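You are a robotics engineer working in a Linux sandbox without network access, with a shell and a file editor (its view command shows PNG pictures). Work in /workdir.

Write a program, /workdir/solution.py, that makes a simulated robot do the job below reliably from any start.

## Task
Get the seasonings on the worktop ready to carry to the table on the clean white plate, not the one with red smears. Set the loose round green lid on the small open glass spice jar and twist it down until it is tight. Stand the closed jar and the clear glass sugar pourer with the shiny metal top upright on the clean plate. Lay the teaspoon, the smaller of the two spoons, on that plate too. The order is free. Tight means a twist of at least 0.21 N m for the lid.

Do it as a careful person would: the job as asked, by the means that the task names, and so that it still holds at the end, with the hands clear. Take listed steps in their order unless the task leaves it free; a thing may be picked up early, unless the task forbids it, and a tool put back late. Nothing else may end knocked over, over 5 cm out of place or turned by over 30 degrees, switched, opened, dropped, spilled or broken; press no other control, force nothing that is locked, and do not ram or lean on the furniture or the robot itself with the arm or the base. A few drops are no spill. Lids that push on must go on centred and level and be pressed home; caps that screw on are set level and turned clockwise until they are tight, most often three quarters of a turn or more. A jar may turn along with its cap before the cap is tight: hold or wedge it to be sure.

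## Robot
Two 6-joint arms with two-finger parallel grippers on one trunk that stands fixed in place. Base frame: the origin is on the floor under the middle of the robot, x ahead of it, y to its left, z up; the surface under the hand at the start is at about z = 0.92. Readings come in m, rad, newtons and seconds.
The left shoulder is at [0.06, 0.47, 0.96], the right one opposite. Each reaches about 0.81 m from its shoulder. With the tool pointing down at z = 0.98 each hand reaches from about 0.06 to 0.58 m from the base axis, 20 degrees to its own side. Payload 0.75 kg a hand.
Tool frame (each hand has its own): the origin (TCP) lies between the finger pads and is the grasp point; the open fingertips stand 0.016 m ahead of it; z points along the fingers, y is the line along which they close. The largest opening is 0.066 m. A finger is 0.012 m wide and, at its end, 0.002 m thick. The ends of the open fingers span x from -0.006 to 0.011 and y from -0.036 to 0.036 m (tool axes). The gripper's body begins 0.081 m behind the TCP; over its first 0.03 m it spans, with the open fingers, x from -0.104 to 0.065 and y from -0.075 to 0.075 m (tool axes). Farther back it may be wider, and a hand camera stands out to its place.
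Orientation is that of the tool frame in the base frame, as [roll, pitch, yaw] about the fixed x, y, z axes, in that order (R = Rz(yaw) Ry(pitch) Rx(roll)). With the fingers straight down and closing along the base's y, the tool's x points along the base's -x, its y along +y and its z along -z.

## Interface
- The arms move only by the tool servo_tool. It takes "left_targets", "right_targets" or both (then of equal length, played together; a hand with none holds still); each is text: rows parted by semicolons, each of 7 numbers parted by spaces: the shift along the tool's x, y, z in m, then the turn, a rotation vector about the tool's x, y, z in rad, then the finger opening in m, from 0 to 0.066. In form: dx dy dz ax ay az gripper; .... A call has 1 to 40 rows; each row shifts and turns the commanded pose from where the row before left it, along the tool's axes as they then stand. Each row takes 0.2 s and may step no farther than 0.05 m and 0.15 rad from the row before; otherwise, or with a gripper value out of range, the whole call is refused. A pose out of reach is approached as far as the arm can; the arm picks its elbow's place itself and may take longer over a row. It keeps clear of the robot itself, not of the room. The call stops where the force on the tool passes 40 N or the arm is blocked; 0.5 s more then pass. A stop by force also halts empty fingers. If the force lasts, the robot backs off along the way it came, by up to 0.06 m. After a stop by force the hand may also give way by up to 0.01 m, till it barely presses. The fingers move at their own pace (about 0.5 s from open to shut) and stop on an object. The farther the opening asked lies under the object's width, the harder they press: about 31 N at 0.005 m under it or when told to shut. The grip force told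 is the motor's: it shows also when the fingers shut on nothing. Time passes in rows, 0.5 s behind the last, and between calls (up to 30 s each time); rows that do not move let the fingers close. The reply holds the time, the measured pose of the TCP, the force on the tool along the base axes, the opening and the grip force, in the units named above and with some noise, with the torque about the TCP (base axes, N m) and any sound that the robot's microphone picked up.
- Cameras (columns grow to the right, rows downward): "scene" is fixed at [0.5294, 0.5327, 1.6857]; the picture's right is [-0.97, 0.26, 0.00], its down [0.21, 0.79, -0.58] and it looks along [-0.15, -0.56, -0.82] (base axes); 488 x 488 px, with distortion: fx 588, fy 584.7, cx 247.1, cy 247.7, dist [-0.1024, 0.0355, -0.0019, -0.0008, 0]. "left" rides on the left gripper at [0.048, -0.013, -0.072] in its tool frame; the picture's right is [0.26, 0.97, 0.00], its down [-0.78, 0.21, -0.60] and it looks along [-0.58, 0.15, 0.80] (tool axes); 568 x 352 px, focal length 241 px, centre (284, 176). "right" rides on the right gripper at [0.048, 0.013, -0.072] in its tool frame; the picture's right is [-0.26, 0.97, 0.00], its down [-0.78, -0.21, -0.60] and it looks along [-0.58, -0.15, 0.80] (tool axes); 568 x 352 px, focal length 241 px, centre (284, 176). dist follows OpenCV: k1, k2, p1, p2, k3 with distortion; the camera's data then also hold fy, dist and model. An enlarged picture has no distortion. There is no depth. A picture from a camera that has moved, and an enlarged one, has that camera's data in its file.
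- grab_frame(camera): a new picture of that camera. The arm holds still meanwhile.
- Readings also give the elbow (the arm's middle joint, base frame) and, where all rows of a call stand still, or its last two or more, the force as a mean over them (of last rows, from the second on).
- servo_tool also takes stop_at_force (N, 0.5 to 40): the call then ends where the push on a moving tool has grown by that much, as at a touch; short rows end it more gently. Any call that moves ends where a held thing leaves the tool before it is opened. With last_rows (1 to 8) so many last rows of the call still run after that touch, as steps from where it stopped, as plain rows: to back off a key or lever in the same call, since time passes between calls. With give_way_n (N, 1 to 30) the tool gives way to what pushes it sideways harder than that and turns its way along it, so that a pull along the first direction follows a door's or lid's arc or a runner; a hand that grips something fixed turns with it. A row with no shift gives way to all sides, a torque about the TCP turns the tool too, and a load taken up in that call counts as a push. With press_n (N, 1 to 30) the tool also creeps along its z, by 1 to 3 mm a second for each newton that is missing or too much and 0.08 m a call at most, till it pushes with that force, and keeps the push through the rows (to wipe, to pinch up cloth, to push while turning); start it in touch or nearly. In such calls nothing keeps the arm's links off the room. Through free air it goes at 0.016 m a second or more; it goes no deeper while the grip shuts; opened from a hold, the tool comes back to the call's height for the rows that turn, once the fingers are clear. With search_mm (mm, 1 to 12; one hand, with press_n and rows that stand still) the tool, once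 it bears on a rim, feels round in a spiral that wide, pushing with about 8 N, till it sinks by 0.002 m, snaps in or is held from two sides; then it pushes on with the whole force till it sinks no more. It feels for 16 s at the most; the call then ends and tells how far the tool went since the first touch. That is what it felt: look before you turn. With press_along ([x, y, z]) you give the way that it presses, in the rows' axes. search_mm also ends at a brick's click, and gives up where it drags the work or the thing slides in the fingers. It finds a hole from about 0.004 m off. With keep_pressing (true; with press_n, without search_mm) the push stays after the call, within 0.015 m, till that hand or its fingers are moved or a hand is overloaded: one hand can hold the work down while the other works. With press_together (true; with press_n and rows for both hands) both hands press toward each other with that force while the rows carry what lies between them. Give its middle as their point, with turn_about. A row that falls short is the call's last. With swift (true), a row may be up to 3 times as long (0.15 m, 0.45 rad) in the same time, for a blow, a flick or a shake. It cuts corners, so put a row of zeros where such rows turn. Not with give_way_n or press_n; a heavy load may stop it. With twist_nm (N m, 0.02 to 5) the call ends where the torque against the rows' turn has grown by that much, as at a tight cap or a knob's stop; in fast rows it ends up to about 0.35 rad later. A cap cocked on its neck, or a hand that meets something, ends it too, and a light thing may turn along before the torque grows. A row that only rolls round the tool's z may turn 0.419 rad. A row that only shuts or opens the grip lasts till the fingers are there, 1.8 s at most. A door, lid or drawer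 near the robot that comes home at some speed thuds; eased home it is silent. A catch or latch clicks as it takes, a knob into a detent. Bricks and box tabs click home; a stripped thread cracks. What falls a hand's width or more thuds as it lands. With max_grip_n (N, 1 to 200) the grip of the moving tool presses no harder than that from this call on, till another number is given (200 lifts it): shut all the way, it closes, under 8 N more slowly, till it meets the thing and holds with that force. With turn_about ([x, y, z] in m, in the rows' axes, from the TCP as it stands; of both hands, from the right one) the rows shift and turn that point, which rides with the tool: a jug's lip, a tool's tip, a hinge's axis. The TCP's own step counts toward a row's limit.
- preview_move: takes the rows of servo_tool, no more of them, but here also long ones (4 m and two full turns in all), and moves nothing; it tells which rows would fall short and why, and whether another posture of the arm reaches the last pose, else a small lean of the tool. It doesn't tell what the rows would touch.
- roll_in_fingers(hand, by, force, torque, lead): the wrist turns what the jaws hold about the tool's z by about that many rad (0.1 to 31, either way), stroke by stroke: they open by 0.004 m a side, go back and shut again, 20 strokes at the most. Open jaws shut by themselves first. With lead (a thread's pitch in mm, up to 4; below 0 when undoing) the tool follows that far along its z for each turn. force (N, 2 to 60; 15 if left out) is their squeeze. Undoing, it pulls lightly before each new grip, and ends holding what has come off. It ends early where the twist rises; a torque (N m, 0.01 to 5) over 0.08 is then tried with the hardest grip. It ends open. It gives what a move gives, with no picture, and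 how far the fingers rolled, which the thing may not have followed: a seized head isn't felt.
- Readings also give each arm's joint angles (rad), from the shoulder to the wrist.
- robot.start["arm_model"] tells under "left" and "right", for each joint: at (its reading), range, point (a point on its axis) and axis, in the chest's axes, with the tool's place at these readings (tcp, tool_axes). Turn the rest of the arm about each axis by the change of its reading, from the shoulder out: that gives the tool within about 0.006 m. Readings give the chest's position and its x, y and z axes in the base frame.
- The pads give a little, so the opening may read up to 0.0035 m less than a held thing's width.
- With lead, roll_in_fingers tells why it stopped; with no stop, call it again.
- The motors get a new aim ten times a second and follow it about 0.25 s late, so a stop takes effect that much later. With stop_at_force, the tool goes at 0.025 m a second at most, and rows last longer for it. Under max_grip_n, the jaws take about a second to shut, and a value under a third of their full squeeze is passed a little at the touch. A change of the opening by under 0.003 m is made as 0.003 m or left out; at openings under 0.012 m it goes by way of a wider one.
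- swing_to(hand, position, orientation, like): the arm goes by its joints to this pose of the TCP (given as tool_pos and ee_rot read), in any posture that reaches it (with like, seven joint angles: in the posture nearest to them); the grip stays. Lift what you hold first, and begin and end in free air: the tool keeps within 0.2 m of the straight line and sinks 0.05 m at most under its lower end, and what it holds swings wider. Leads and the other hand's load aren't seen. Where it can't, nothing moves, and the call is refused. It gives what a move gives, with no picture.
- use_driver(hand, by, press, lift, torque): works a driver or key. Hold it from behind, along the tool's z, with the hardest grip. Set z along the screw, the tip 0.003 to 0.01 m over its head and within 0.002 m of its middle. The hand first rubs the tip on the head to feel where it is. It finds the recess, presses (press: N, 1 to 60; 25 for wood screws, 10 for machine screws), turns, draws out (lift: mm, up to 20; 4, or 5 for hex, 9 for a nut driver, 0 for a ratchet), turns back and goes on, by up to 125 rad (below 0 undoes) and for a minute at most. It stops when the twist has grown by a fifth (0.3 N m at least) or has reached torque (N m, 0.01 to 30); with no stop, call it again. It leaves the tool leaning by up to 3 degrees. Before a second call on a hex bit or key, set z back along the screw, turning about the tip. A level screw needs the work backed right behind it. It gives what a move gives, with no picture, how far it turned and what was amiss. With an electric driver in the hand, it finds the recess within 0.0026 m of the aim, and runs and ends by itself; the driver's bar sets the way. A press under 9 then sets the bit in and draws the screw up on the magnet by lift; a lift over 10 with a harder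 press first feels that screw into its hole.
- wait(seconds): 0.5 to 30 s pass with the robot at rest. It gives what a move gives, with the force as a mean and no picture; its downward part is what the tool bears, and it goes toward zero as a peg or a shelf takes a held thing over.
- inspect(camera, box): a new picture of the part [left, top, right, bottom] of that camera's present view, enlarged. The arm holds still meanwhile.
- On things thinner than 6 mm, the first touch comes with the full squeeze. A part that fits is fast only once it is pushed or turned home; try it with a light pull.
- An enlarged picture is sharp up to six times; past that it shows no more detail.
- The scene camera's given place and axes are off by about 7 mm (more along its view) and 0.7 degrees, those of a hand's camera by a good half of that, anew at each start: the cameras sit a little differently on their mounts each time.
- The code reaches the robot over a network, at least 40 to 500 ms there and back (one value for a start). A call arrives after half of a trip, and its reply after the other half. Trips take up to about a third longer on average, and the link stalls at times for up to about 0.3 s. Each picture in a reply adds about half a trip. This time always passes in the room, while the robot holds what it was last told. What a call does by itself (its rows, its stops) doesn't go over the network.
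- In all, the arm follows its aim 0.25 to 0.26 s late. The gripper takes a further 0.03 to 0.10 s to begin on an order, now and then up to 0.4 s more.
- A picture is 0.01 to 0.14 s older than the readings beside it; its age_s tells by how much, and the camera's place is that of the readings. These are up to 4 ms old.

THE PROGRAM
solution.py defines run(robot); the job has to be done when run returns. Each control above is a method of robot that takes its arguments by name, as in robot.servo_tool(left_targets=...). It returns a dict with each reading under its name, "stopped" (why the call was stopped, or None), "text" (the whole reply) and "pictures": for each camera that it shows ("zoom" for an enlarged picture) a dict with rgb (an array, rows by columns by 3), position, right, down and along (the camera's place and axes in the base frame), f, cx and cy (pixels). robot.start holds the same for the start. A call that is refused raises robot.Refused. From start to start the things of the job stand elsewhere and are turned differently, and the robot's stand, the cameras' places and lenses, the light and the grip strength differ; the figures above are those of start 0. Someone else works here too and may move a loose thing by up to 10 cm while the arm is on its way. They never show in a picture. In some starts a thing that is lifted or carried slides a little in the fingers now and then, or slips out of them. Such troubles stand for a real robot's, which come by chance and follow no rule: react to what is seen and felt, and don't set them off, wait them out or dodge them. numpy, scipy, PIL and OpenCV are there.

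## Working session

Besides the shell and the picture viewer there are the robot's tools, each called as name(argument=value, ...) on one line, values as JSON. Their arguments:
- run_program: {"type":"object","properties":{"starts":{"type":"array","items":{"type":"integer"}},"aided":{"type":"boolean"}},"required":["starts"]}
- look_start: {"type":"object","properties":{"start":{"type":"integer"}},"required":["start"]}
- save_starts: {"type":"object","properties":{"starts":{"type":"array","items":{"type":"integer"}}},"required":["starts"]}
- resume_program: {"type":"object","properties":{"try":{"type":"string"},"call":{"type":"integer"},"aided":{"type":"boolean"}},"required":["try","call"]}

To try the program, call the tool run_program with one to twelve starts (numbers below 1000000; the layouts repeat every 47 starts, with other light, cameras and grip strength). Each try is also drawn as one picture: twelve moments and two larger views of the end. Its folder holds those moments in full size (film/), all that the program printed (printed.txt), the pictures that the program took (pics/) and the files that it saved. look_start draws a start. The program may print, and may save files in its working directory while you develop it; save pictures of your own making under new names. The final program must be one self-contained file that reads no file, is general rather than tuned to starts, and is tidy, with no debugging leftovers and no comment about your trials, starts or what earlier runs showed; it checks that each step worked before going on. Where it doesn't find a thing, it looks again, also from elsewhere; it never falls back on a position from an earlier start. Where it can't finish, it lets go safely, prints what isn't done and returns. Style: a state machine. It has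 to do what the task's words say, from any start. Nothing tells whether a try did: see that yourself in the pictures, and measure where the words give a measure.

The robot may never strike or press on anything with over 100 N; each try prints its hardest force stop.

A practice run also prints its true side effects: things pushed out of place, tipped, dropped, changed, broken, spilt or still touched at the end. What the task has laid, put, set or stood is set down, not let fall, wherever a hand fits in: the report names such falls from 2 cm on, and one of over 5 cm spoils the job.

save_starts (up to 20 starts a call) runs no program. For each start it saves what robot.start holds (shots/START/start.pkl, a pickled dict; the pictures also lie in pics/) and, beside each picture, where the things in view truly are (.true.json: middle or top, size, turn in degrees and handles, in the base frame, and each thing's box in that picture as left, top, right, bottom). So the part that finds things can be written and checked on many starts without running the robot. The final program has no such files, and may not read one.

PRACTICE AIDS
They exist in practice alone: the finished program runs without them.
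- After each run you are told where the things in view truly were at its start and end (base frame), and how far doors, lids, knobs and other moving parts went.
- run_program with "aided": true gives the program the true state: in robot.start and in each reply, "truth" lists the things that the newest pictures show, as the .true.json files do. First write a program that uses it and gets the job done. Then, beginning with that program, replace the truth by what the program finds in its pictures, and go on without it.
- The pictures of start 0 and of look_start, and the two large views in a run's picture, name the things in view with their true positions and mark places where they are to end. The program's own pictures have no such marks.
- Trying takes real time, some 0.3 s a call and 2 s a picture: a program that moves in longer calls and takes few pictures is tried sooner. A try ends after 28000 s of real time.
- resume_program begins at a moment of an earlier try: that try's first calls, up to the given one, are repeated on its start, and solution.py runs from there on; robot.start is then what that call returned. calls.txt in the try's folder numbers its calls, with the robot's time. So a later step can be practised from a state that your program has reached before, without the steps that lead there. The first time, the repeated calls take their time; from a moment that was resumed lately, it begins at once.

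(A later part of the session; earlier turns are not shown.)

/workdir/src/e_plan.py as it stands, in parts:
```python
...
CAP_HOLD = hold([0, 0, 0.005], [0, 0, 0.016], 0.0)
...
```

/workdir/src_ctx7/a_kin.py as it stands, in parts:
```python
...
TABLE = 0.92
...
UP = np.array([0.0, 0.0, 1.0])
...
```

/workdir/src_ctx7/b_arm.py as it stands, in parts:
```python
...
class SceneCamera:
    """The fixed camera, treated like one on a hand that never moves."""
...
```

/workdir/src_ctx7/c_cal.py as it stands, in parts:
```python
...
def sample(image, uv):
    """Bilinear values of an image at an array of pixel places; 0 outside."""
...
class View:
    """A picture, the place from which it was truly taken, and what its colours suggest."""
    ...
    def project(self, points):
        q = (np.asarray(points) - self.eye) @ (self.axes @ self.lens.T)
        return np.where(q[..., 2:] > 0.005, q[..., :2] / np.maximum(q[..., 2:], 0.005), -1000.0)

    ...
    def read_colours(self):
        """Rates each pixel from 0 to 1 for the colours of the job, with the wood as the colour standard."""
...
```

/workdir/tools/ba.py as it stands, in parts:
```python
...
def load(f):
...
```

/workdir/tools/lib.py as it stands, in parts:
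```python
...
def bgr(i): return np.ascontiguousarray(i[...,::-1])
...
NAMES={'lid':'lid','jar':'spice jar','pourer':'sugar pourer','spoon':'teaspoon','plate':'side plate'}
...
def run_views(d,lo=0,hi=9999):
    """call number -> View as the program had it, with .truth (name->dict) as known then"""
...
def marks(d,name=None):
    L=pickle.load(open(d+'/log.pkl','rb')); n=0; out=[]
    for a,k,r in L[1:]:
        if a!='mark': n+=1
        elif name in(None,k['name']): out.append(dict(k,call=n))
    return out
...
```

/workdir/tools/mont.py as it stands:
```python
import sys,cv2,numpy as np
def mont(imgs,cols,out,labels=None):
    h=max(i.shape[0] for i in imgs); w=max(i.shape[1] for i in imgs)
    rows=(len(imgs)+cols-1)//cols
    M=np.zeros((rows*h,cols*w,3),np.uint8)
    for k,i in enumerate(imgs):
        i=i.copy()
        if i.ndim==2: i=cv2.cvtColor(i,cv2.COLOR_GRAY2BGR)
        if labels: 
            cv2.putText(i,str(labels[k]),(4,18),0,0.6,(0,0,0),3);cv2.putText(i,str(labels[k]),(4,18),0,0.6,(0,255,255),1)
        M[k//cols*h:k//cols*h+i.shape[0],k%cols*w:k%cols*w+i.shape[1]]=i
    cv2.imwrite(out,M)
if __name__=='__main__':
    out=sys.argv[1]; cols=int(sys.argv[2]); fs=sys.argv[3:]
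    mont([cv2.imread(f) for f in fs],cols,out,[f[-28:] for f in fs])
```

run_program(starts=[0,2,5,13,21,22], aided=true)

```text
start 0: the program ran to its end; ended at 305 s after 195 calls; force stops 0; side effects: teaspoon was let fall 2 cm into its place; picture: runs/028_start0/film.png
truly, at the start (base frame, m): teaspoon middle [0.31, 0.016, 0.927], turned -63.0 degrees; side plate middle [0.361, 0.231, 0.93], turned -5.0 degrees; spice jar middle [0.455, -0.022, 0.97], turned 91.0 degrees; sugar pourer middle [0.57, 0.005, 0.987], turned 37.0 degrees; lid middle [0.43, -0.25, 0.929], turned -90.0 degrees; coffee tin lid middle [0.605, -0.145, 0.988], turned -90.0 degrees; dishwasher tablet middle [0.547, -0.242, 0.931], turned -86.0 degrees; ground coffee tin middle [0.605, -0.145, 0.955], turned -90.0 degrees; tumbler middle [0.555, 0.295, 0.966], turned -90.0 degrees; dishwasher tablet middle [0.546, -0.283, 0.931], turned -96.0 degrees; mug middle [0.598, 0.175, 0.967], turned 155.0 degrees; tablet dish middle [0.565, -0.28, 0.934], turned -90.0 degrees; dishwasher tablet middle [0.585, -0.26, 0.931], turned -82.0 degrees; dishwasher tablet middle [0.582, -0.312, 0.931], turned -102.0 degrees
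truly, at the end (base frame, m): teaspoon middle [0.315, 0.193, 0.94], turned 77.0 degrees; side plate middle [0.361, 0.231, 0.93], turned -5.0 degrees; spice jar middle [0.455, -0.022, 0.97], turned 91.0 degrees; sugar pourer middle [0.57, 0.005, 0.987], turned 37.0 degrees; lid middle [0.43, -0.25, 0.929], turned -90.0 degrees; spoon middle [0.35, 0.55, 0.929], turned -90.0 degrees
truly, parts that move: kitchen scale tare button slides from 0 (shut) to 2 (open) mm: -0 at the start, -0 to -0 on the way, -0 at the end; kettle lid turns from 0 (shut) to 82 (open) degrees: -0 at the start, -0 to -0 on the way, -0 at the end; kettle switch turns from 0 (shut) to 14 (open) degrees: 0 at the start, 0 to 0 on the way, 0 at the end; top drawer slides from 0 (shut) to 585 (open) mm: 0 at the start, 0 to 0 on the way, 0 at the end; left hot plate heat dial turns from 210 (shut) to 0 (open) degrees: 210 at the start, 210 to 210 on the way, 210 at the end; second drawer slides from 0 (shut) to 585 (open) mm: 0 at the start, 0 to 0 on the way, 0 at the end
In lay_spoon: drop spoon z35 d62 -> tilt 9 z20 off1.
In lay_spoon: the spoon isn't in the fingers as it should be.
Not done: the teaspoon on the plate.
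Not done: the lid tight on the jar.
Not done: the jar on the plate.
Not done: the sugar pourer on the plate.

start 2: the program ran to its end; ended at 1136 s after 602 calls; force stops 0; side effects: none; picture: runs/028_start2/film.png
truly, at the start (base frame, m): teaspoon middle [0.348, -0.104, 0.927], turned -61.0 degrees; side plate middle [0.394, 0.251, 0.93], turned -174.0 degrees; spice jar middle [0.473, -0.087, 0.97], turned -174.0 degrees; sugar pourer middle [0.422, 0.07, 0.987], turned -93.0 degrees; lid middle [0.43, -0.15, 0.929], turned -90.0 degrees; dishwasher tablet middle [0.547, -0.142, 0.931], turned -86.0 degrees; dishwasher tablet middle [0.546, -0.183, 0.931], turned -96.0 degrees; mug middle [0.598, 0.275, 0.967], turned 155.0 degrees; coffee tin lid middle [0.605, -0.045, 0.988], turned -90.0 degrees; tablet dish middle [0.565, -0.18, 0.934], turned -90.0 degrees; tumbler middle [0.555, 0.395, 0.966], turned -90.0 degrees; dishwasher tablet middle [0.585, -0.16, 0.931], turned -82.0 degrees; ground coffee tin middle [0.605, -0.045, 0.955], turned -90.0 degrees; dishwasher tablet middle [0.582, -0.212, 0.931], turned -102.0 degrees; kitchen scale tare button middle [0.699, 0.18, 0.939], slid to -0.0 (shut 0.0, open 0.002); left hot plate heat dial middle [0.643, -0.29, 0.963], turned to 210.0 degrees (shut 210.0, open 0.0)
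truly, at the end (base frame, m): teaspoon middle [0.348, 0.244, 0.938], turned 103.0 degrees; side plate middle [0.394, 0.251, 0.93], turned -174.0 degrees; spice jar middle [0.311, -0.08, 0.97], turned -140.0 degrees; sugar pourer middle [0.422, 0.07, 0.987], turned -93.0 degrees; lid middle [0.399, -0.131, 0.929], turned -128.0 degrees
truly, parts that move: kitchen scale tare button slides from 0 (shut) to 2 (open) mm: -0 at the start, -0 to -0 on the way, -0 at the end; left hot plate heat dial turns from 210 (shut) to 0 (open) degrees: 210 at the start, 210 to 210 on the way, 210 at the end; kettle switch turns from 0 (shut) to 14 (open) degrees: 0 at the start, 0 to 0 on the way, 0 at the end; top drawer slides from 0 (shut) to 585 (open) mm: 0 at the start, 0 to 0 on the way, 0 at the end; kettle lid turns from 0 (shut) to 82 (open) degrees: -0 at the start, -0 to -0 on the way, -0 at the end; right hot plate heat dial turns from 210 (shut) to 0 (open) degrees: 210 at the start, 210 to 210 on the way, 210 at the end; store cupboard drawer slides from 0 (shut) to 585 (open) mm: 0 at the start, 0 to 0 on the way, 0 at the end; second drawer slides from 0 (shut) to 585 (open) mm: 0 at the start, 0 to 0 on the way, 0 at the end
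In lay_spoon: drop spoon z37 d60 -> tilt 20 z19 off13.
In take_lid: drop lid z103 d403 -> tilt 0 z9 off4.
In take_lid: drop lid z118 d370 -> tilt 180 z9 off37.
In seat_lid: the lid doesn't go over the jar's neck.
In seat_lid: the lid doesn't go over the jar's neck.
Not done: the lid tight on the jar.
Not done: the jar on the plate.
Not done: the sugar pourer on the plate.

start 5: the program ran to its end; ended at 1037 s after 572 calls; force stops 0; side effects: teaspoon was let fall 2 cm into its place; picture: runs/028_start5/film.png
truly, at the start (base frame, m): teaspoon middle [0.35, -0.125, 0.927], turned -97.0 degrees; side plate middle [0.383, 0.101, 0.93], turned -178.0 degrees; spice jar middle [0.415, -0.094, 0.97], turned -87.0 degrees; sugar pourer middle [0.567, -0.031, 0.987], turned -106.0 degrees; lid middle [0.43, -0.3, 0.929], turned -90.0 degrees; tumbler middle [0.555, 0.245, 0.966], turned -90.0 degrees; mug middle [0.598, 0.125, 0.967], turned 155.0 degrees; coffee tin lid middle [0.605, -0.195, 0.988], turned -90.0 degrees; dishwasher tablet middle [0.547, -0.292, 0.931], turned -86.0 degrees; ground coffee tin middle [0.605, -0.195, 0.955], turned -90.0 degrees; dishwasher tablet middle [0.546, -0.333, 0.931], turned -96.0 degrees; tablet dish middle [0.565, -0.33, 0.934], turned -90.0 degrees; dishwasher tablet middle [0.585, -0.31, 0.931], turned -82.0 degrees
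truly, at the end (base frame, m): teaspoon middle [0.335, 0.084, 0.939], turned -81.0 degrees; side plate middle [0.383, 0.101, 0.93], turned -178.0 degrees; spice jar middle [0.311, -0.123, 0.97], turned -80.0 degrees; sugar pourer middle [0.567, -0.031, 0.987], turned -106.0 degrees; spoon middle [0.35, 0.5, 0.929], turned -90.0 degrees; lid middle [0.366, -0.181, 0.929], turned 154.0 degrees
truly, parts that move: kitchen scale tare button slides from 0 (shut) to 2 (open) mm: -0 at the start, -0 to -0 on the way, -0 at the end; kettle lid turns from 0 (shut) to 82 (open) degrees: -0 at the start, -0 to -0 on the way, -0 at the end; kettle switch turns from 0 (shut) to 14 (open) degrees: 0 at the start, 0 to 0 on the way, 0 at the end; top drawer slides from 0 (shut) to 585 (open) mm: 0 at the start, 0 to 0 on the way, 0 at the end; left hot plate heat dial turns from 210 (shut) to 0 (open) degrees: 210 at the start, 210 to 210 on the way, 210 at the end; second drawer slides from 0 (shut) to 585 (open) mm: 0 at the start, 0 to 0 on the way, 0 at the end; store cupboard drawer slides from 0 (shut) to 585 (open) mm: 0 at the start, 0 to 0 on the way, 0 at the end
In lay_spoon: drop spoon z36 d64 -> tilt 6 z19 off12.
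In take_lid: drop lid z87 d403 -> tilt 180 z9 off110.
In take_lid: drop lid z117 d278 -> tilt 180 z9 off5.
In seat_lid: the lid doesn't go over the jar's neck.
In seat_lid: the lid doesn't go over the jar's neck.
Not done: the lid tight on the jar.
Not done: the jar on the plate.
Not done: the sugar pourer on the plate.

start 13: the program ran to its end; ended at 781 s after 553 calls; force stops 0; side effects: teaspoon was let fall 3 cm into its place; picture: runs/028_start13/film.png
truly, at the start (base frame, m): teaspoon middle [0.315, -0.141, 0.927], turned -174.0 degrees; side plate middle [0.38, 0.176, 0.93], turned -172.0 degrees; spice jar middle [0.482, -0.275, 0.97], turned 105.0 degrees; sugar pourer middle [0.486, -0.134, 0.987], turned 2.0 degrees; spoon middle [0.35, 0.45, 0.929], turned -90.0 degrees; lid middle [0.43, -0.35, 0.929], turned -90.0 degrees; mug middle [0.565, 0.385, 0.967], turned -55.0 degrees; coffee tin lid middle [0.605, -0.245, 0.988], turned -90.0 degrees; dishwasher tablet middle [0.547, -0.342, 0.931], turned -86.0 degrees; worn scouring pad middle [0.572, 0.515, 0.926]; ground coffee tin middle [0.605, -0.245, 0.955], turned -90.0 degrees; dishwasher tablet middle [0.546, -0.383, 0.931], turned -96.0 degrees; tablet dish middle [0.565, -0.38, 0.934], turned -90.0 degrees; dishwasher tablet middle [0.585, -0.36, 0.931], turned -82.0 degrees; dishwasher tablet middle [0.582, -0.412, 0.931], turned -102.0 degrees; espresso cup middle [0.605, 0.29, 0.948], turned -140.0 degrees
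truly, at the end (base frame, m): teaspoon middle [0.337, 0.167, 0.937], turned 103.0 degrees; side plate middle [0.38, 0.176, 0.93], turned -172.0 degrees; spice jar middle [0.329, -0.075, 0.97], turned 137.0 degrees; sugar pourer middle [0.478, -0.023, 0.987], turned 11.0 degrees; spoon middle [0.35, 0.45, 0.929], turned -90.0 degrees
truly, parts that move: kettle switch turns from 0 (shut) to 14 (open) degrees: 0 at the start, 0 to 0 on the way, 0 at the end; kitchen scale tare button slides from 0 (shut) to 2 (open) mm: -0 at the start, -0 to -0 on the way, -0 at the end; kettle lid turns from 0 (shut) to 82 (open) degrees: -0 at the start, -0 to -0 on the way, -0 at the end; top drawer slides from 0 (shut) to 585 (open) mm: 0 at the start, 0 to 0 on the way, 0 at the end; left hot plate heat dial turns from 210 (shut) to 0 (open) degrees: 210 at the start, 210 to 210 on the way, 210 at the end; second drawer slides from 0 (shut) to 585 (open) mm: 0 at the start, 0 to 0 on the way, 0 at the end; store cupboard drawer slides from 0 (shut) to 585 (open) mm: 0 at the start, 0 to 0 on the way, 0 at the end
In lay_spoon: drop spoon z37 d49 -> tilt 31 z17 off6.
In take_lid: drop lid z67 d529 -> tilt 0 z9 off2.
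In take_lid: drop lid z116 d371 -> tilt 0 z9 off47.
In twist_lid: the lid isn't where it should be.
In ready_jar: 'pourer'.
In ready_jar: 'pourer'.
In ready_jar: there is no free way for the lid.
In ready_jar: there is no free way for the lid.
In ready_jar: there is no free way for the lid.
Not done: the lid tight on the jar.
Not done: the jar on the plate.
Not done: the sugar pourer on the plate.

start 21: the program ran to its end; ended at 1209 s after 602 calls; force stops 4, the hardest at 40 N; side effects: none; picture: runs/028_start21/film.png
truly, at the start (base frame, m): teaspoon middle [0.314, -0.07, 0.927], turned -24.0 degrees; side plate middle [0.322, 0.167, 0.93], turned -2.0 degrees; spice jar middle [0.451, -0.088, 0.97], turned 45.0 degrees; sugar pourer middle [0.593, -0.029, 0.987], turned -57.0 degrees; lid middle [0.43, -0.25, 0.929], turned -90.0 degrees; coffee tin lid middle [0.605, -0.145, 0.988], turned -90.0 degrees; dishwasher tablet middle [0.547, -0.242, 0.931], turned -86.0 degrees; dishwasher tablet middle [0.546, -0.283, 0.931], turned -96.0 degrees; ground coffee tin middle [0.605, -0.145, 0.955], turned -90.0 degrees; mug middle [0.598, 0.175, 0.967], turned 155.0 degrees; tumbler middle [0.555, 0.295, 0.966], turned -90.0 degrees; tablet dish middle [0.565, -0.28, 0.934], turned -90.0 degrees; dishwasher tablet middle [0.585, -0.26, 0.931], turned -82.0 degrees; dishwasher tablet middle [0.582, -0.312, 0.931], turned -102.0 degrees
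truly, at the end (base frame, m): teaspoon middle [0.275, 0.165, 0.938], turned 103.0 degrees; side plate middle [0.323, 0.171, 0.93], turned -4.0 degrees; spice jar middle [0.383, -0.104, 0.97], turned 45.0 degrees; sugar pourer middle [0.593, -0.029, 0.987], turned -57.0 degrees; lid middle [0.367, -0.204, 0.929], turned -2.0 degrees; spoon middle [0.35, 0.55, 0.929], turned -90.0 degrees
truly, parts that move: kitchen scale tare button slides from 0 (shut) to 2 (open) mm: -0 at the start, -0 to -0 on the way, -0 at the end; kettle lid turns from 0 (shut) to 82 (open) degrees: -0 at the start, -0 to -0 on the way, -0 at the end; kettle switch turns from 0 (shut) to 14 (open) degrees: 0 at the start, 0 to 0 on the way, 0 at the end; top drawer slides from 0 (shut) to 585 (open) mm: 0 at the start, 0 to 0 on the way, 0 at the end; left hot plate heat dial turns from 210 (shut) to 0 (open) degrees: 210 at the start, 210 to 210 on the way, 210 at the end; second drawer slides from 0 (shut) to 585 (open) mm: 0 at the start, 0 to 0 on the way, 0 at the end
In lay_spoon: drop spoon z37 d97 -> tilt 11 z19 off4.
In take_lid: drop lid z117 d430 -> tilt 0 z9 off1.
In take_lid: drop lid z118 d371 -> tilt 180 z9 off46.
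In seat_lid: the lid doesn't go over the jar's neck.
In seat_lid: the lid doesn't go over the jar's neck.
Not done: the lid tight on the jar.
Not done: the jar on the plate.
Not done: the sugar pourer on the plate.

start 22: the program ran to its end; ended at 659 s after 538 calls; force stops 0; side effects: none; picture: runs/028_start22/film.png
truly, at the start (base frame, m): teaspoon middle [0.295, -0.101, 0.927], turned -121.0 degrees; side plate middle [0.392, 0.24, 0.93], turned -3.0 degrees; spice jar middle [0.451, -0.101, 0.97], turned -132.0 degrees; sugar pourer middle [0.458, 0.063, 0.987], turned 52.0 degrees; lid middle [0.43, -0.25, 0.929], turned -90.0 degrees; tumbler middle [0.555, 0.295, 0.966], turned -90.0 degrees; mug middle [0.598, 0.175, 0.967], turned 155.0 degrees; coffee tin lid middle [0.605, -0.145, 0.988], turned -90.0 degrees; dishwasher tablet middle [0.547, -0.242, 0.931], turned -86.0 degrees; ground coffee tin middle [0.605, -0.145, 0.955], turned -90.0 degrees; spoon middle [0.35, 0.55, 0.929], turned -90.0 degrees; dishwasher tablet middle [0.546, -0.283, 0.931], turned -96.0 degrees; tablet dish middle [0.565, -0.28, 0.934], turned -90.0 degrees; dishwasher tablet middle [0.585, -0.26, 0.931], turned -82.0 degrees; espresso cup middle [0.605, 0.39, 0.948], turned -140.0 degrees; mug middle [0.565, 0.485, 0.967], turned -55.0 degrees
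truly, at the end (base frame, m): teaspoon middle [0.347, 0.225, 0.938], turned 114.0 degrees; side plate middle [0.392, 0.24, 0.93], turned -3.0 degrees; spice jar middle [0.394, 0.277, 0.976], turned -100.0 degrees; sugar pourer middle [0.417, 0.191, 0.999], turned 59.0 degrees; lid middle [0.394, 0.277, 1.021], turned -68.0 degrees; spoon middle [0.35, 0.55, 0.929], turned -90.0 degrees
truly, parts that move: kitchen scale tare button slides from 0 (shut) to 2 (open) mm: -0 at the start, -0 to -0 on the way, -0 at the end; kettle switch turns from 0 (shut) to 14 (open) degrees: 0 at the start, 0 to 0 on the way, 0 at the end; kettle lid turns from 0 (shut) to 82 (open) degrees: -0 at the start, -0 to -0 on the way, -0 at the end; top drawer slides from 0 (shut) to 585 (open) mm: 0 at the start, 0 to 0 on the way, 0 at the end; left hot plate heat dial turns from 210 (shut) to 0 (open) degrees: 210 at the start, 210 to 210 on the way, 210 at the end; second drawer slides from 0 (shut) to 585 (open) mm: 0 at the start, 0 to 0 on the way, 0 at the end; store cupboard drawer slides from 0 (shut) to 585 (open) mm: 0 at the start, 0 to 0 on the way, 0 at the end
In lay_spoon: drop spoon z35 d98 -> tilt 14 z1 off78.
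In take_lid: drop lid z55 d492 -> tilt 0 z9 off2.
In take_lid: drop lid z118 d466 -> tilt 0 z9 off1.
In stand_pourer: drop pourer z39 d73 -> tilt 15 z79 off18.
In stand_pourer: the pourer isn't in the fingers as it should be.
In stand_pourer: the pourer isn't in the fingers as it should be.
In stand_pourer: the pourer isn't in the fingers as it should be.
In stand_pourer: the pourer isn't in the fingers as it should be.
In stand_pourer: the pourer isn't in the fingers as it should be.
Not done: the sugar pourer on the plate.
```

```bash
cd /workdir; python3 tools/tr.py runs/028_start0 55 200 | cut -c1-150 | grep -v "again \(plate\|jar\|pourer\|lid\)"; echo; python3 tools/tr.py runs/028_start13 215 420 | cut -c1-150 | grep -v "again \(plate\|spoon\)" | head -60
```

```text
56 137s at grasp spoon miss=[ 0.3  0.2 -0.5 -0.2 -0.3 -0. ] err=[2.8 1.5]
57 138s shut spoon width=5.0 miss=[ 0.5  0.4 -0.9 -0.2 -0.1  0. ]
63 152s trouble 
63 152s state recover
70 166s state look_again
85 166s again spoon score=0.256 shift=[ -70.9   97.9 4612. ] err=[-69.9 100.8] z20 tilt 9
85 166s state lay_spoon
85 166s plan spoon cost=2.727 left goal=[317. 224. 101.] p0.25
     rv: spo 0.17/2.4
94 189s at grasp spoon miss=[-0.1  0.9  0.2  0.2 -0.2 -0.1] err=[-69.9 100.8]
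95 191s shut spoon width=0.0 miss=[-0.9  0.5 -0.   0.2 -0.2 -0.4]
95 191s trouble 
95 191s state recover
102 200s state look_again
117 200s again spoon score=0.289 shift=[    2.4    24.2 -3040. ] err=[-67.5 125. ] z20 tilt 9
117 200s state lay_spoon
117 200s plan spoon cost=1.675 left goal=[317. 224. 101.] p0.00
     rv: spo 0.22/2.7, spo -0.07/2.9
125 217s state look_again
130 224s again spoon score=0.293 shift=[  1.   2. -16.] err=[-66.5 127. ] z20 tilt 9
130 224s state lay_spoon
130 224s plan spoon cost=1.632 left goal=[317. 224. 101.] p0.00
     rv: spo 0.23/2.8, spo -0.07/2.9
138 233s state look_again
143 240s again spoon score=0.29 shift=[-0.9 -1.4 14. ] err=[-67.4 125.6] z20 tilt 9
143 240s state lay_spoon
143 240s plan spoon cost=1.661 left goal=[317. 224. 101.] p0.00
     rv: spo 0.23/2.7, spo -0.07/2.9
151 249s state look_again
156 256s again spoon score=0.296 shift=[  1.    1.5 -16. ] err=[-66.4 127.1] z20 tilt 9
156 256s state lay_spoon
156 256s plan spoon cost=1.63 left goal=[317. 224. 101.] p0.00
     rv: spo 0.22/2.8, spo -0.08/2.9
164 265s state look_again
169 272s again spoon score=0.287 shift=[-0.9 -1.4 14. ] err=[-67.3 125.7] z20 tilt 9
169 272s state lay_spoon
169 272s plan spoon cost=1.659 left goal=[317. 224. 101.] p0.00
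     rv: spo 0.23/2.7, spo -0.07/2.9
177 281s state look_again
182 287s again spoon score=0.289 shift=[  0.7   0.9 -16. ] err=[-66.6 126.6] z20 tilt 9
182 287s state lay_spoon
182 287s plan spoon cost=1.643 left goal=[317. 224. 101.] p0.00
     rv: spo 0.23/2.7, spo -0.06/2.9
190 296s moved spoon score=-0.055 new=0.488 shift=[  -8.   -83.5 3136. ]
190 296s state look_again
195 303s again spoon score=0.359 shift=[  78.4  -37.  -260. ] err=[3.8 6.1] z20 tilt 9

220 365s at grasp lid miss=[-0.7 -0.9 -0.6 -0.  -0.1 -0.3] err=[-1.6 -0.6]
221 366s shut lid width=37.6 miss=[-0.6 -0.9 -1.6 -0.  -0.2 -0.3]
223 servo_tool >> heard: thud
225 375s trouble 
225 375s state recover
235 397s state look_again
241 397s again jar score=0.611 shift=[ 0.8 -0.   0. ] err=[-1.1 -1.1] z50 tilt 0
244 397s again pourer score=0.829 shift=[ 0.  -0.4  0. ] err=[-0.7 -1.1] z67 tilt 0
247 397s again lid score=0.891 shift=[-42.5 -23.8   0. ] err=[-0.9  0.4] z9 tilt 0
250 397s state ready_jar
250 397s plan jar cost=1.17 right goal=[ 377. -125.   47.] p0.75
264 422s at grasp jar miss=[-0.   0.1 -1.7 -0.2  0.2  0.2] err=[-1.1 -1.1]
265 424s shut jar width=41.3 miss=[ 1.   0.5  0.1  0.2 -0.2  0.2]
269 426s slide jar slide=0.0 best=0.56 none=0.56
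269 426s carried jar width=41.3 miss=[-0.5 -2.6 -3.  -0.   0.  -0. ]
274 432s down jar width=41.3 miss=[ 0.2 -1.  -0.5  0.4 -0.6  0.3]
276 436s placed jar goal=[ 377. -125.   47.] z50 tilt 0
276 436s state look_again
281 441s again jar score=0.613 shift=[ 0.  -0.8  0. ] err=[-1.  -0.8] z50 tilt 0
281 441s state ready_jar
281 441s state steady_jar
293 461s at grasp jar miss=[ 0.1 -0.8  1.1 -0.5 -0.4 -0. ] err=[-1.  -0.8]
294 462s shut jar width=41.6 miss=[ 1.2 -0.2  1.2 -0.7 -0.5  0.2]
294 462s state take_lid
304 476s at grasp lid miss=[-0.4  0.2 -0.1 -0.1  0.3  0.1] err=[-0.9  0.4]
305 478s shut lid width=38.3 miss=[ 0.6  0.2 -0.1 -0.1  0.1  0.2]
306 483s state seat_lid
309 484s lid lid score=0.668 shift=[-2.  0.  0.] floor=0.108 err=[-3.  -0.5] z115 tilt 0
313 490s over lid miss=[ 0.8  0.5 -0.3  0.3 -0.2 -0.2]
314 servo_tool >> the right tool went since the first touch: [0.0019, -0.0011, -0.0082] | stopped in row 5 (right hand): it sank and bears again, or i
314 497s sought lid miss=[  4.8   1.6 -10.2   1.5  -2.1  -0.8] sank=0.008 z103 tilt 35
314 497s refused call_name=swing_to
316 501s state twist_lid
319 502s lid lid score=0.004 shift=[0. 0. 0.] floor=0.094 err=[-136.2  168.1] z20 tilt 90
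319 502s trouble 
319 502s state recover
329 524s state look_again
335 524s again jar score=0.618 shift=[-0.7  1.9  0. ] err=[-0.9 -1. ] z50 tilt 0
338 524s again pourer score=0.779 shift=[-1.3  0.3  0. ] err=[-2.  -0.8] z67 tilt 0
341 524s again lid score=-0.002 shift=[2.2 5.5 0. ] err=[-134.   173.6] z20 tilt 90
383 605s again lid score=0.626 shift=[ 144.  -169.6    0. ] err=[ 7.8 -1.5] z20 tilt 90
386 605s state ready_jar
386 605s plan lid cost=5.0 None goal=None None
386 605s plan lid cost=25.0 None goal=None None
386 605s plan pourer cost=1.682 right goal=[477. -25.  47.] p0.80
397 623s at grasp pourer miss=[ 0.1  1.   0.5  0.1 -0.3  0.3] err=[-2.  -0.8]
398 624s shut pourer width=26.7 miss=[ 0.4  0.9  0.2  0.3 -0.2  0.3]
399 628s carried pourer width=26.7 miss=[ 0.1 -2.  -1.1  0.   0.2 -0.1]
     rv: lid 0.23/0.8
402 628s moved lid score=0.226 new=0.56 shift=[  1.6 -23.8   0. ]
     rv: spo 0.30/0.9
402 628s trouble 
402 628s state recover
405 636s down pourer width=26.7 miss=[ 0.5 -0.3  0.4  0.  -0.7  0.1]
407 640s placed pourer goal=[ 484. -135.   38.] z67 tilt 0
411 644s state look_again
417 644s again jar score=0.623 shift=[-0.3  0.7  0. ] err=[-1.2 -0.3] z50 tilt 0
420 644s again pourer score=0.789 shift=[ 1.  -0.2  0. ] err=[-2. -0.] z67 tilt 0
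```

```bash
cd /workdir && python3 - <<'EOF'
exec(open('/workdir/tools/lib.py').read())
d='runs/028_start13'
V=run_views(d,306,319); mont([bgr(v.rgb) for v in V.values()],2,'/tmp/a.png',list(V))
L=[x for x in pickle.load(open(d+'/log.pkl','rb'))[1:] if x[0]!='mark']
for n in range(305,319):
    a,k,r=L[n-1]; t={x['name']:x for x in r.get('truth') or []}
    print(n,a,r.get('clock'),r.get('right_tool_pos'),r.get('right_gripper_width'),r.get('right_contact_force'),r.get('left_gripper_width'),[(t[x]['centre'],t[x]['tilt']) for x in('lid','spice jar') if x in t])
print(L[313][2]['stopped'])
EOF
```

```text
305 servo_tool 477.7 [0.3257, -0.2157, 0.9408] 0.0383 [-1.0, -2.7, 2.3] 0.0416 [([0.327, -0.217, 0.929], 0), ([0.379, -0.124, 0.97], 0)]
306 servo_tool 482.9 [0.3797, -0.1275, 1.0585] 0.0383 [-16.2, -18.5, -11.7] 0.0416 [([0.381, -0.129, 1.047], 0), ([0.379, -0.124, 0.97], 0)]
307 servo_tool 484.2 [0.38, -0.1254, 1.0467] 0.0383 [6.6, 6.2, 8.4] 0.0416 [([0.381, -0.127, 1.035], 0), ([0.379, -0.124, 0.97], 0)]
308 grab_frame None None None None None [([0.381, -0.127, 1.035], 0), ([0.379, -0.124, 0.97], 0)]
309 grab_frame None None None None None [([0.381, -0.127, 1.035], 0), ([0.379, -0.124, 0.97], 0)]
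310 servo_tool 486.4 [0.3801, -0.1244, 1.0411] 0.0383 [5.6, 4.9, 8.0] 0.0416 [([0.381, -0.126, 1.03], 0), ([0.379, -0.124, 0.97], 0)]
311 servo_tool 487.5 [0.3812, -0.1252, 1.0404] 0.0383 [-5.2, -5.8, -2.5] 0.0416 [([0.382, -0.127, 1.029], 0), ([0.379, -0.124, 0.97], 0)]
312 servo_tool 488.7 [0.3804, -0.1263, 1.0415] 0.0383 [-13.4, -14.5, -9.3] 0.0416 [([0.381, -0.128, 1.03], 0), ([0.379, -0.124, 0.97], 0)]
313 servo_tool 489.8 [0.3816, -0.1243, 1.0427] 0.0383 [-10.1, -11.0, -6.2] 0.0416 [([0.382, -0.126, 1.031], 0), ([0.379, -0.124, 0.97], 0)]
314 servo_tool 497.1 [0.3856, -0.1233, 1.0328] 0.0383 [3.4, 2.6, 5.2] 0.0416 [([0.387, -0.125, 1.023], 35), ([0.38, -0.124, 0.97], 0)]
315 servo_tool 499.7 [0.3854, -0.1235, 1.0627] 0.0545 [-11.1, -12.9, -12.3] 0.0416 [([0.515, -0.295, 0.94], 90), ([0.38, -0.124, 0.97], 0)]
316 swing_to 500.6 [0.3857, -0.1233, 1.0615] 0.0545 [-0.3, -0.1, 4.4] 0.0416 [([0.515, -0.295, 0.94], 90), ([0.38, -0.124, 0.97], 0)]
317 servo_tool 502.0 [0.38, -0.1252, 1.0441] 0.0545 [4.4, 3.2, 8.7] 0.0416 [([0.515, -0.295, 0.94], 90), ([0.38, -0.124, 0.97], 0)]
318 grab_frame None None None None None [([0.515, -0.295, 0.94], 90), ([0.38, -0.124, 0.97], 0)]
stopped in row 5 (right hand): it sank and bears again, or is held from two sides; the commanded pose is now the measured one
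```

View /tmp/a.png

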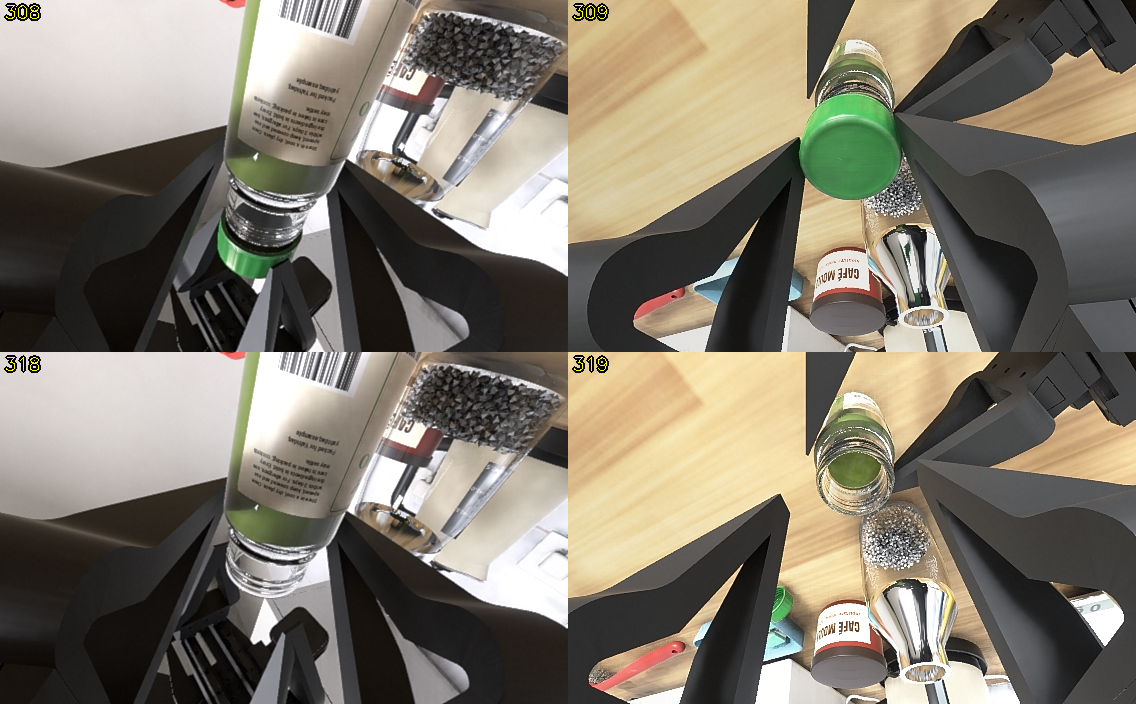

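```bash
cd /workdir && cat > tools/seat_stats.py <<'EOF'
exec(open('/workdir/tools/lib.py').read())
for d in sorted(glob.glob('runs/0[123]*_start*')):
    if int(d[5:8])<int(sys.argv[1]) or not os.path.exists(d+'/log.pkl'): continue
    M=marks(d)
    for i,m in enumerate(M):
        if m['name']=='over' and M[i+1]['name']=='sought':
            l,s=M[i-1],M[i+1]; T=lambda m,n:np.array(m['truth'][NAMES[n]]['centre'])
            if m['truth']['lid']['tilt']>90: continue
            R=l['tools'][1]; ax=np.array([R[:2,0],R[:2,1]]); Lz=l['tools'][0][:2,2]; la=np.array([Lz,[-Lz[1],Lz[0]]])
            off=(T(m,'lid')-T(m,'jar'))[:2]*1e3; jar=m['places']['jar']; est=(l['place']-jar)[:2]*1e3; tru=(T(l,'lid')-T(l,'jar'))[:2]*1e3; nom=((R@np.linalg.inv(CAP_HOLD))[:2,3]-jar[:2])*1e3
            print('%-13s'%d[5:],'off',off.round(0),'|%.1f|'%np.linalg.norm(off),'fit-true(left axes)',(la@(est-tru)).round(1),'(right axes)',(ax@(est-tru)).round(1),'nom-true',(ax@(nom-tru)).round(1),'sank %.0f dz %.0f tilt %s z%.0f'%(s['sank']*1e3,s['miss'][2]*1e3,s['truth']['lid']['tilt'],T(s,'lid')[2]*1e3-920))
EOF
python3 tools/seat_stats.py 19
```

```text
020_start1    off [1. 1.] |1.4| fit-true(left axes) [-0.5 -1.3] (right axes) [ 1.4 -0.5] nom-true [ 1.4 -0.5] sank 1 dz -18 tilt 1 z98
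020_start10   off [2. 0.] |2.0| fit-true(left axes) [-0.8 -2. ] (right axes) [ 2.  -0.7] nom-true [ 2.  -0.7] sank 9 dz -14 tilt 25 z101
020_start11   off [2. 0.] |2.0| fit-true(left axes) [-1.9 -0.1] (right axes) [1.3 1.4] nom-true [1.3 1.4] sank 11 dz -15 tilt 1 z98
020_start19   off [-1.  0.] |1.0| fit-true(left axes) [-0.1  0.6] (right axes) [-0.4  0.5] nom-true [-0.4  0.5] sank 2 dz -19 tilt 1 z98
020_start6    off [1. 0.] |1.0| fit-true(left axes) [-0.7 -0.8] (right axes) [1. 0.] nom-true [1. 0.] sank 1 dz -20 tilt 3 z98
020_start9    off [ 0. -1.] |1.0| fit-true(left axes) [-0.7 -0.2] (right axes) [0.6 0.4] nom-true [0.6 0.4] sank 2 dz -19 tilt 0 z97
021_start14   off [1. 0.] |1.0| fit-true(left axes) [-0.1 -0.8] (right axes) [ 0.6 -0.4] nom-true [ 0.6 -0.4] sank 12 dz -17 tilt 1 z98
021_start15   off [-1.  1.] |1.4| fit-true(left axes) [0.9 0.5] (right axes) [-1.  -0.3] nom-true [-1.  -0.3] sank 11 dz -17 tilt 1 z98
021_start16   off [ 1. -1.] |1.4| fit-true(left axes) [-0.3 -0.7] (right axes) [ 0.8 -0.2] nom-true [-0.2  0. ] sank 11 dz -14 tilt 0 z98
021_start17   off [1. 1.] |1.4| fit-true(left axes) [-0.3 -0.7] (right axes) [ 0.8 -0.3] nom-true [-0.4 -1. ] sank 1 dz -16 tilt 1 z98
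021_start18   off [1. 0.] |1.0| fit-true(left axes) [-1.6  0. ] (right axes) [1.  1.2] nom-true [1.  1.2] sank 13 dz -18 tilt 1 z98
021_start20   off [0. 1.] |1.0| fit-true(left axes) [ 0.1 -0. ] (right axes) [-0.  -0.1] nom-true [-1.   0.2] sank 12 dz -17 tilt 2 z98
022_start23   off [1. 1.] |1.4| fit-true(left axes) [ 0.7 -1.5] (right axes) [ 0.7 -1.5] nom-true [ 1.6 -1.7] sank 12 dz -17 tilt 1 z98
022_start24   off [ 0. -2.] |2.0| fit-true(left axes) [-1.8  1.5] (right axes) [-0.   2.4] nom-true [-0.3  1.4] sank 11 dz -16 tilt 2 z98
022_start27   off [0. 2.] |2.0| fit-true(left axes) [ 1.1 -0.7] (right axes) [-0.1 -1.3] nom-true [ 0.  -0.3] sank 2 dz -8 tilt 1 z109
022_start27   off [0. 1.] |1.0| fit-true(left axes) [ 1.3 -1.3] (right axes) [ 0.1 -1.8] nom-true [-0.7 -0.6] sank 11 dz -20 tilt 1 z98
022_start28   off [-1. -1.] |1.4| fit-true(left axes) [-0.1  0.9] (right axes) [-0.6  0.6] nom-true [-0.6  0.6] sank 10 dz -15 tilt 4 z98
022_start29   off [0. 0.] |0.0| fit-true(left axes) [-0.8  0.5] (right axes) [0.1 0.9] nom-true [-0.8  1.1] sank 12 dz -18 tilt 1 z98
022_start31   off [ 1. -1.] |1.4| fit-true(left axes) [-1.2 -1.3] (right axes) [1.8 0.1] nom-true [1.8 0.1] sank 10 dz -16 tilt 6 z99
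024_start3    off [ 2. -1.] |2.2| fit-true(left axes) [-0.3 -0.8] (right axes) [ 0.8 -0.2] nom-true [-1.3 -0.9] sank 12 dz -14 tilt 0 z97
024_start32   off [-3.  0.] |3.0| fit-true(left axes) [1.1 2.8] (right axes) [-2.8  1. ] nom-true [-2.8  1. ] sank 11 dz -17 tilt 19 z99
024_start33   off [0. 0.] |0.0| fit-true(left axes) [0.5 0.9] (right axes) [-1.   0.2] nom-true [0.2 1. ] sank 1 dz -17 tilt 1 z98
024_start34   off [ 1. -1.] |1.4| fit-true(left axes) [-1.6 -0.1] (right axes) [1.1 1.2] nom-true [0.1 1.3] sank 1 dz -19 tilt 1 z98
024_start37   off [0. 1.] |1.0| fit-true(left axes) [ 0.1 -0.5] (right axes) [ 0.3 -0.4] nom-true [-0.7 -0.2] sank 12 dz -19 tilt 2 z98
024_start8    off [ 0. -2.] |2.0| fit-true(left axes) [-1.9  0.7] (right axes) [0.7 1.9] nom-true [-2.2  2.5] sank 11 dz -14 tilt 2 z98
027_start12   off [ 1. -2.] |2.2| fit-true(left axes) [-1.6  0.6] (right axes) [0.6 1.6] nom-true [-1.4  1.9] sank 11 dz -15 tilt 2 z98
027_start35   off [2. 1.] |2.2| fit-true(left axes) [ 0.2 -1.9] (right axes) [ 1.4 -1.4] nom-true [ 0.4 -1.1] sank 10 dz -16 tilt 11 z100
027_start36   off [0. 1.] |1.0| fit-true(left axes) [ 0.  -0.1] (right axes) [ 0. -0.] nom-true [ 0. -0.] sank 2 dz -17 tilt 1 z98
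027_start38   off [0. 1.] |1.0| fit-true(left axes) [-0.8  0.8] (right axes) [-0.1  1.2] nom-true [-0.1  1.2] sank 2 dz -17 tilt 1 z98
027_start39   off [1. 0.] |1.0| fit-true(left axes) [-0.5 -1. ] (right axes) [ 1.1 -0.2] nom-true [ 1.1 -0.2] sank 11 dz -17 tilt 1 z98
027_start7    off [1. 0.] |1.0| fit-true(left axes) [-0.2 -0.9] (right axes) [ 0.8 -0.4] nom-true [ 0.8 -0.4] sank 0 dz -18 tilt 1 z98
028_start13   off [ 3. -2.] |3.6| fit-true(left axes) [-3.5 -1.3] (right axes) [3.2 1.8] nom-true [1.3 2.2] sank 8 dz -10 tilt 35 z103
028_start22   off [ 2. -1.] |2.2| fit-true(left axes) [-2.8 -0.4] (right axes) [2.1 1.9] nom-true [1.1 2.1] sank 12 dz -15 tilt 0 z98
```

```bash
cd /workdir && cat > tools/seat_ds.py <<'EOF'
"""views of the lid hovering over the jar -> /tmp/seat.pkl"""
exec(open('/workdir/tools/lib.py').read())
out=[]
for d in sorted(glob.glob('runs/0[123]*_start*')):
    if int(d[5:8])<15 or not os.path.exists(d+'/log.pkl'): continue
    M=marks(d); L=None
    for i,m in enumerate(M):
        if m['name']=='over' and M[i-1]['name']=='lid' and m['truth']['lid']['tilt']<5:
            l=M[i-1]
            if L is None: L=[(k_,r) for n_,k_,r in pickle.load(open(d+'/log.pkl','rb'))[1:] if n_!='mark']
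            V=[(k_['camera'],r['view'],list(r['pictures'].values())[0]) for k_,r in L[l['call']-2:l['call']] if 'view' in r]
            T=lambda n:np.array(l['truth'][NAMES[n]]['centre'])
            if len(V)==2 and 'jar' in l['places']: out.append(dict(d=d[5:],V=V,true=T('lid')-T('jar'),jar=l['places']['jar'],fit=l['place'],floor=l['floor'],tools=l['tools']))
pickle.dump(out,open('/tmp/seat.pkl','wb')); print(len(out))
EOF
python3 tools/seat_ds.py; cat >> tools/lib.py <<'EOF'
def mk(side,w,p):
    p=dict(p); p['rgb']=cv2.imdecode(p['png'],1); o=SceneCamera(); o.wood=list(w['wood']); o.side=side
    v=View(o,p); v.eye,v.axes=w['eye'],w['axes']; v.clear=np.unpackbits(w['clear'])[:v.clear.size].reshape(v.clear.shape).astype(np.float32); o.wood=list(w['wood']); v.read_colours(); return v
EOF
cat > /tmp/t.py <<'EOF'
exec(open('/workdir/tools/lib.py').read())
D=pickle.load(open('/tmp/seat.pkl','rb')); ims=[]
def side_view(v,c,ch=None):
    """picture resampled on the upright plane through c that faces the camera"""
    n=(c-v.eye)*[1,1,0]; n/=np.linalg.norm(n); a=np.cross(n,UP); s=np.arange(-.035,.035,.00025); z=np.arange(.145,.02,-.00025)
    P=np.r_[c[:2],TABLE]+s[None,:,None]*a+z[:,None,None]*UP; im=sample(bgr(v.rgb),v.project(P)); im[:,140]=(0,0,255); return im
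for e in [D[i] for i in(-2,-1,-3,-9,-14,-20)]:
    for x in e['V']: ims.append(side_view(mk(*x),e['jar']))
mont(ims,6,'/tmp/a.png')
EOF
python3 /tmp/t.py
```

```text
56
```

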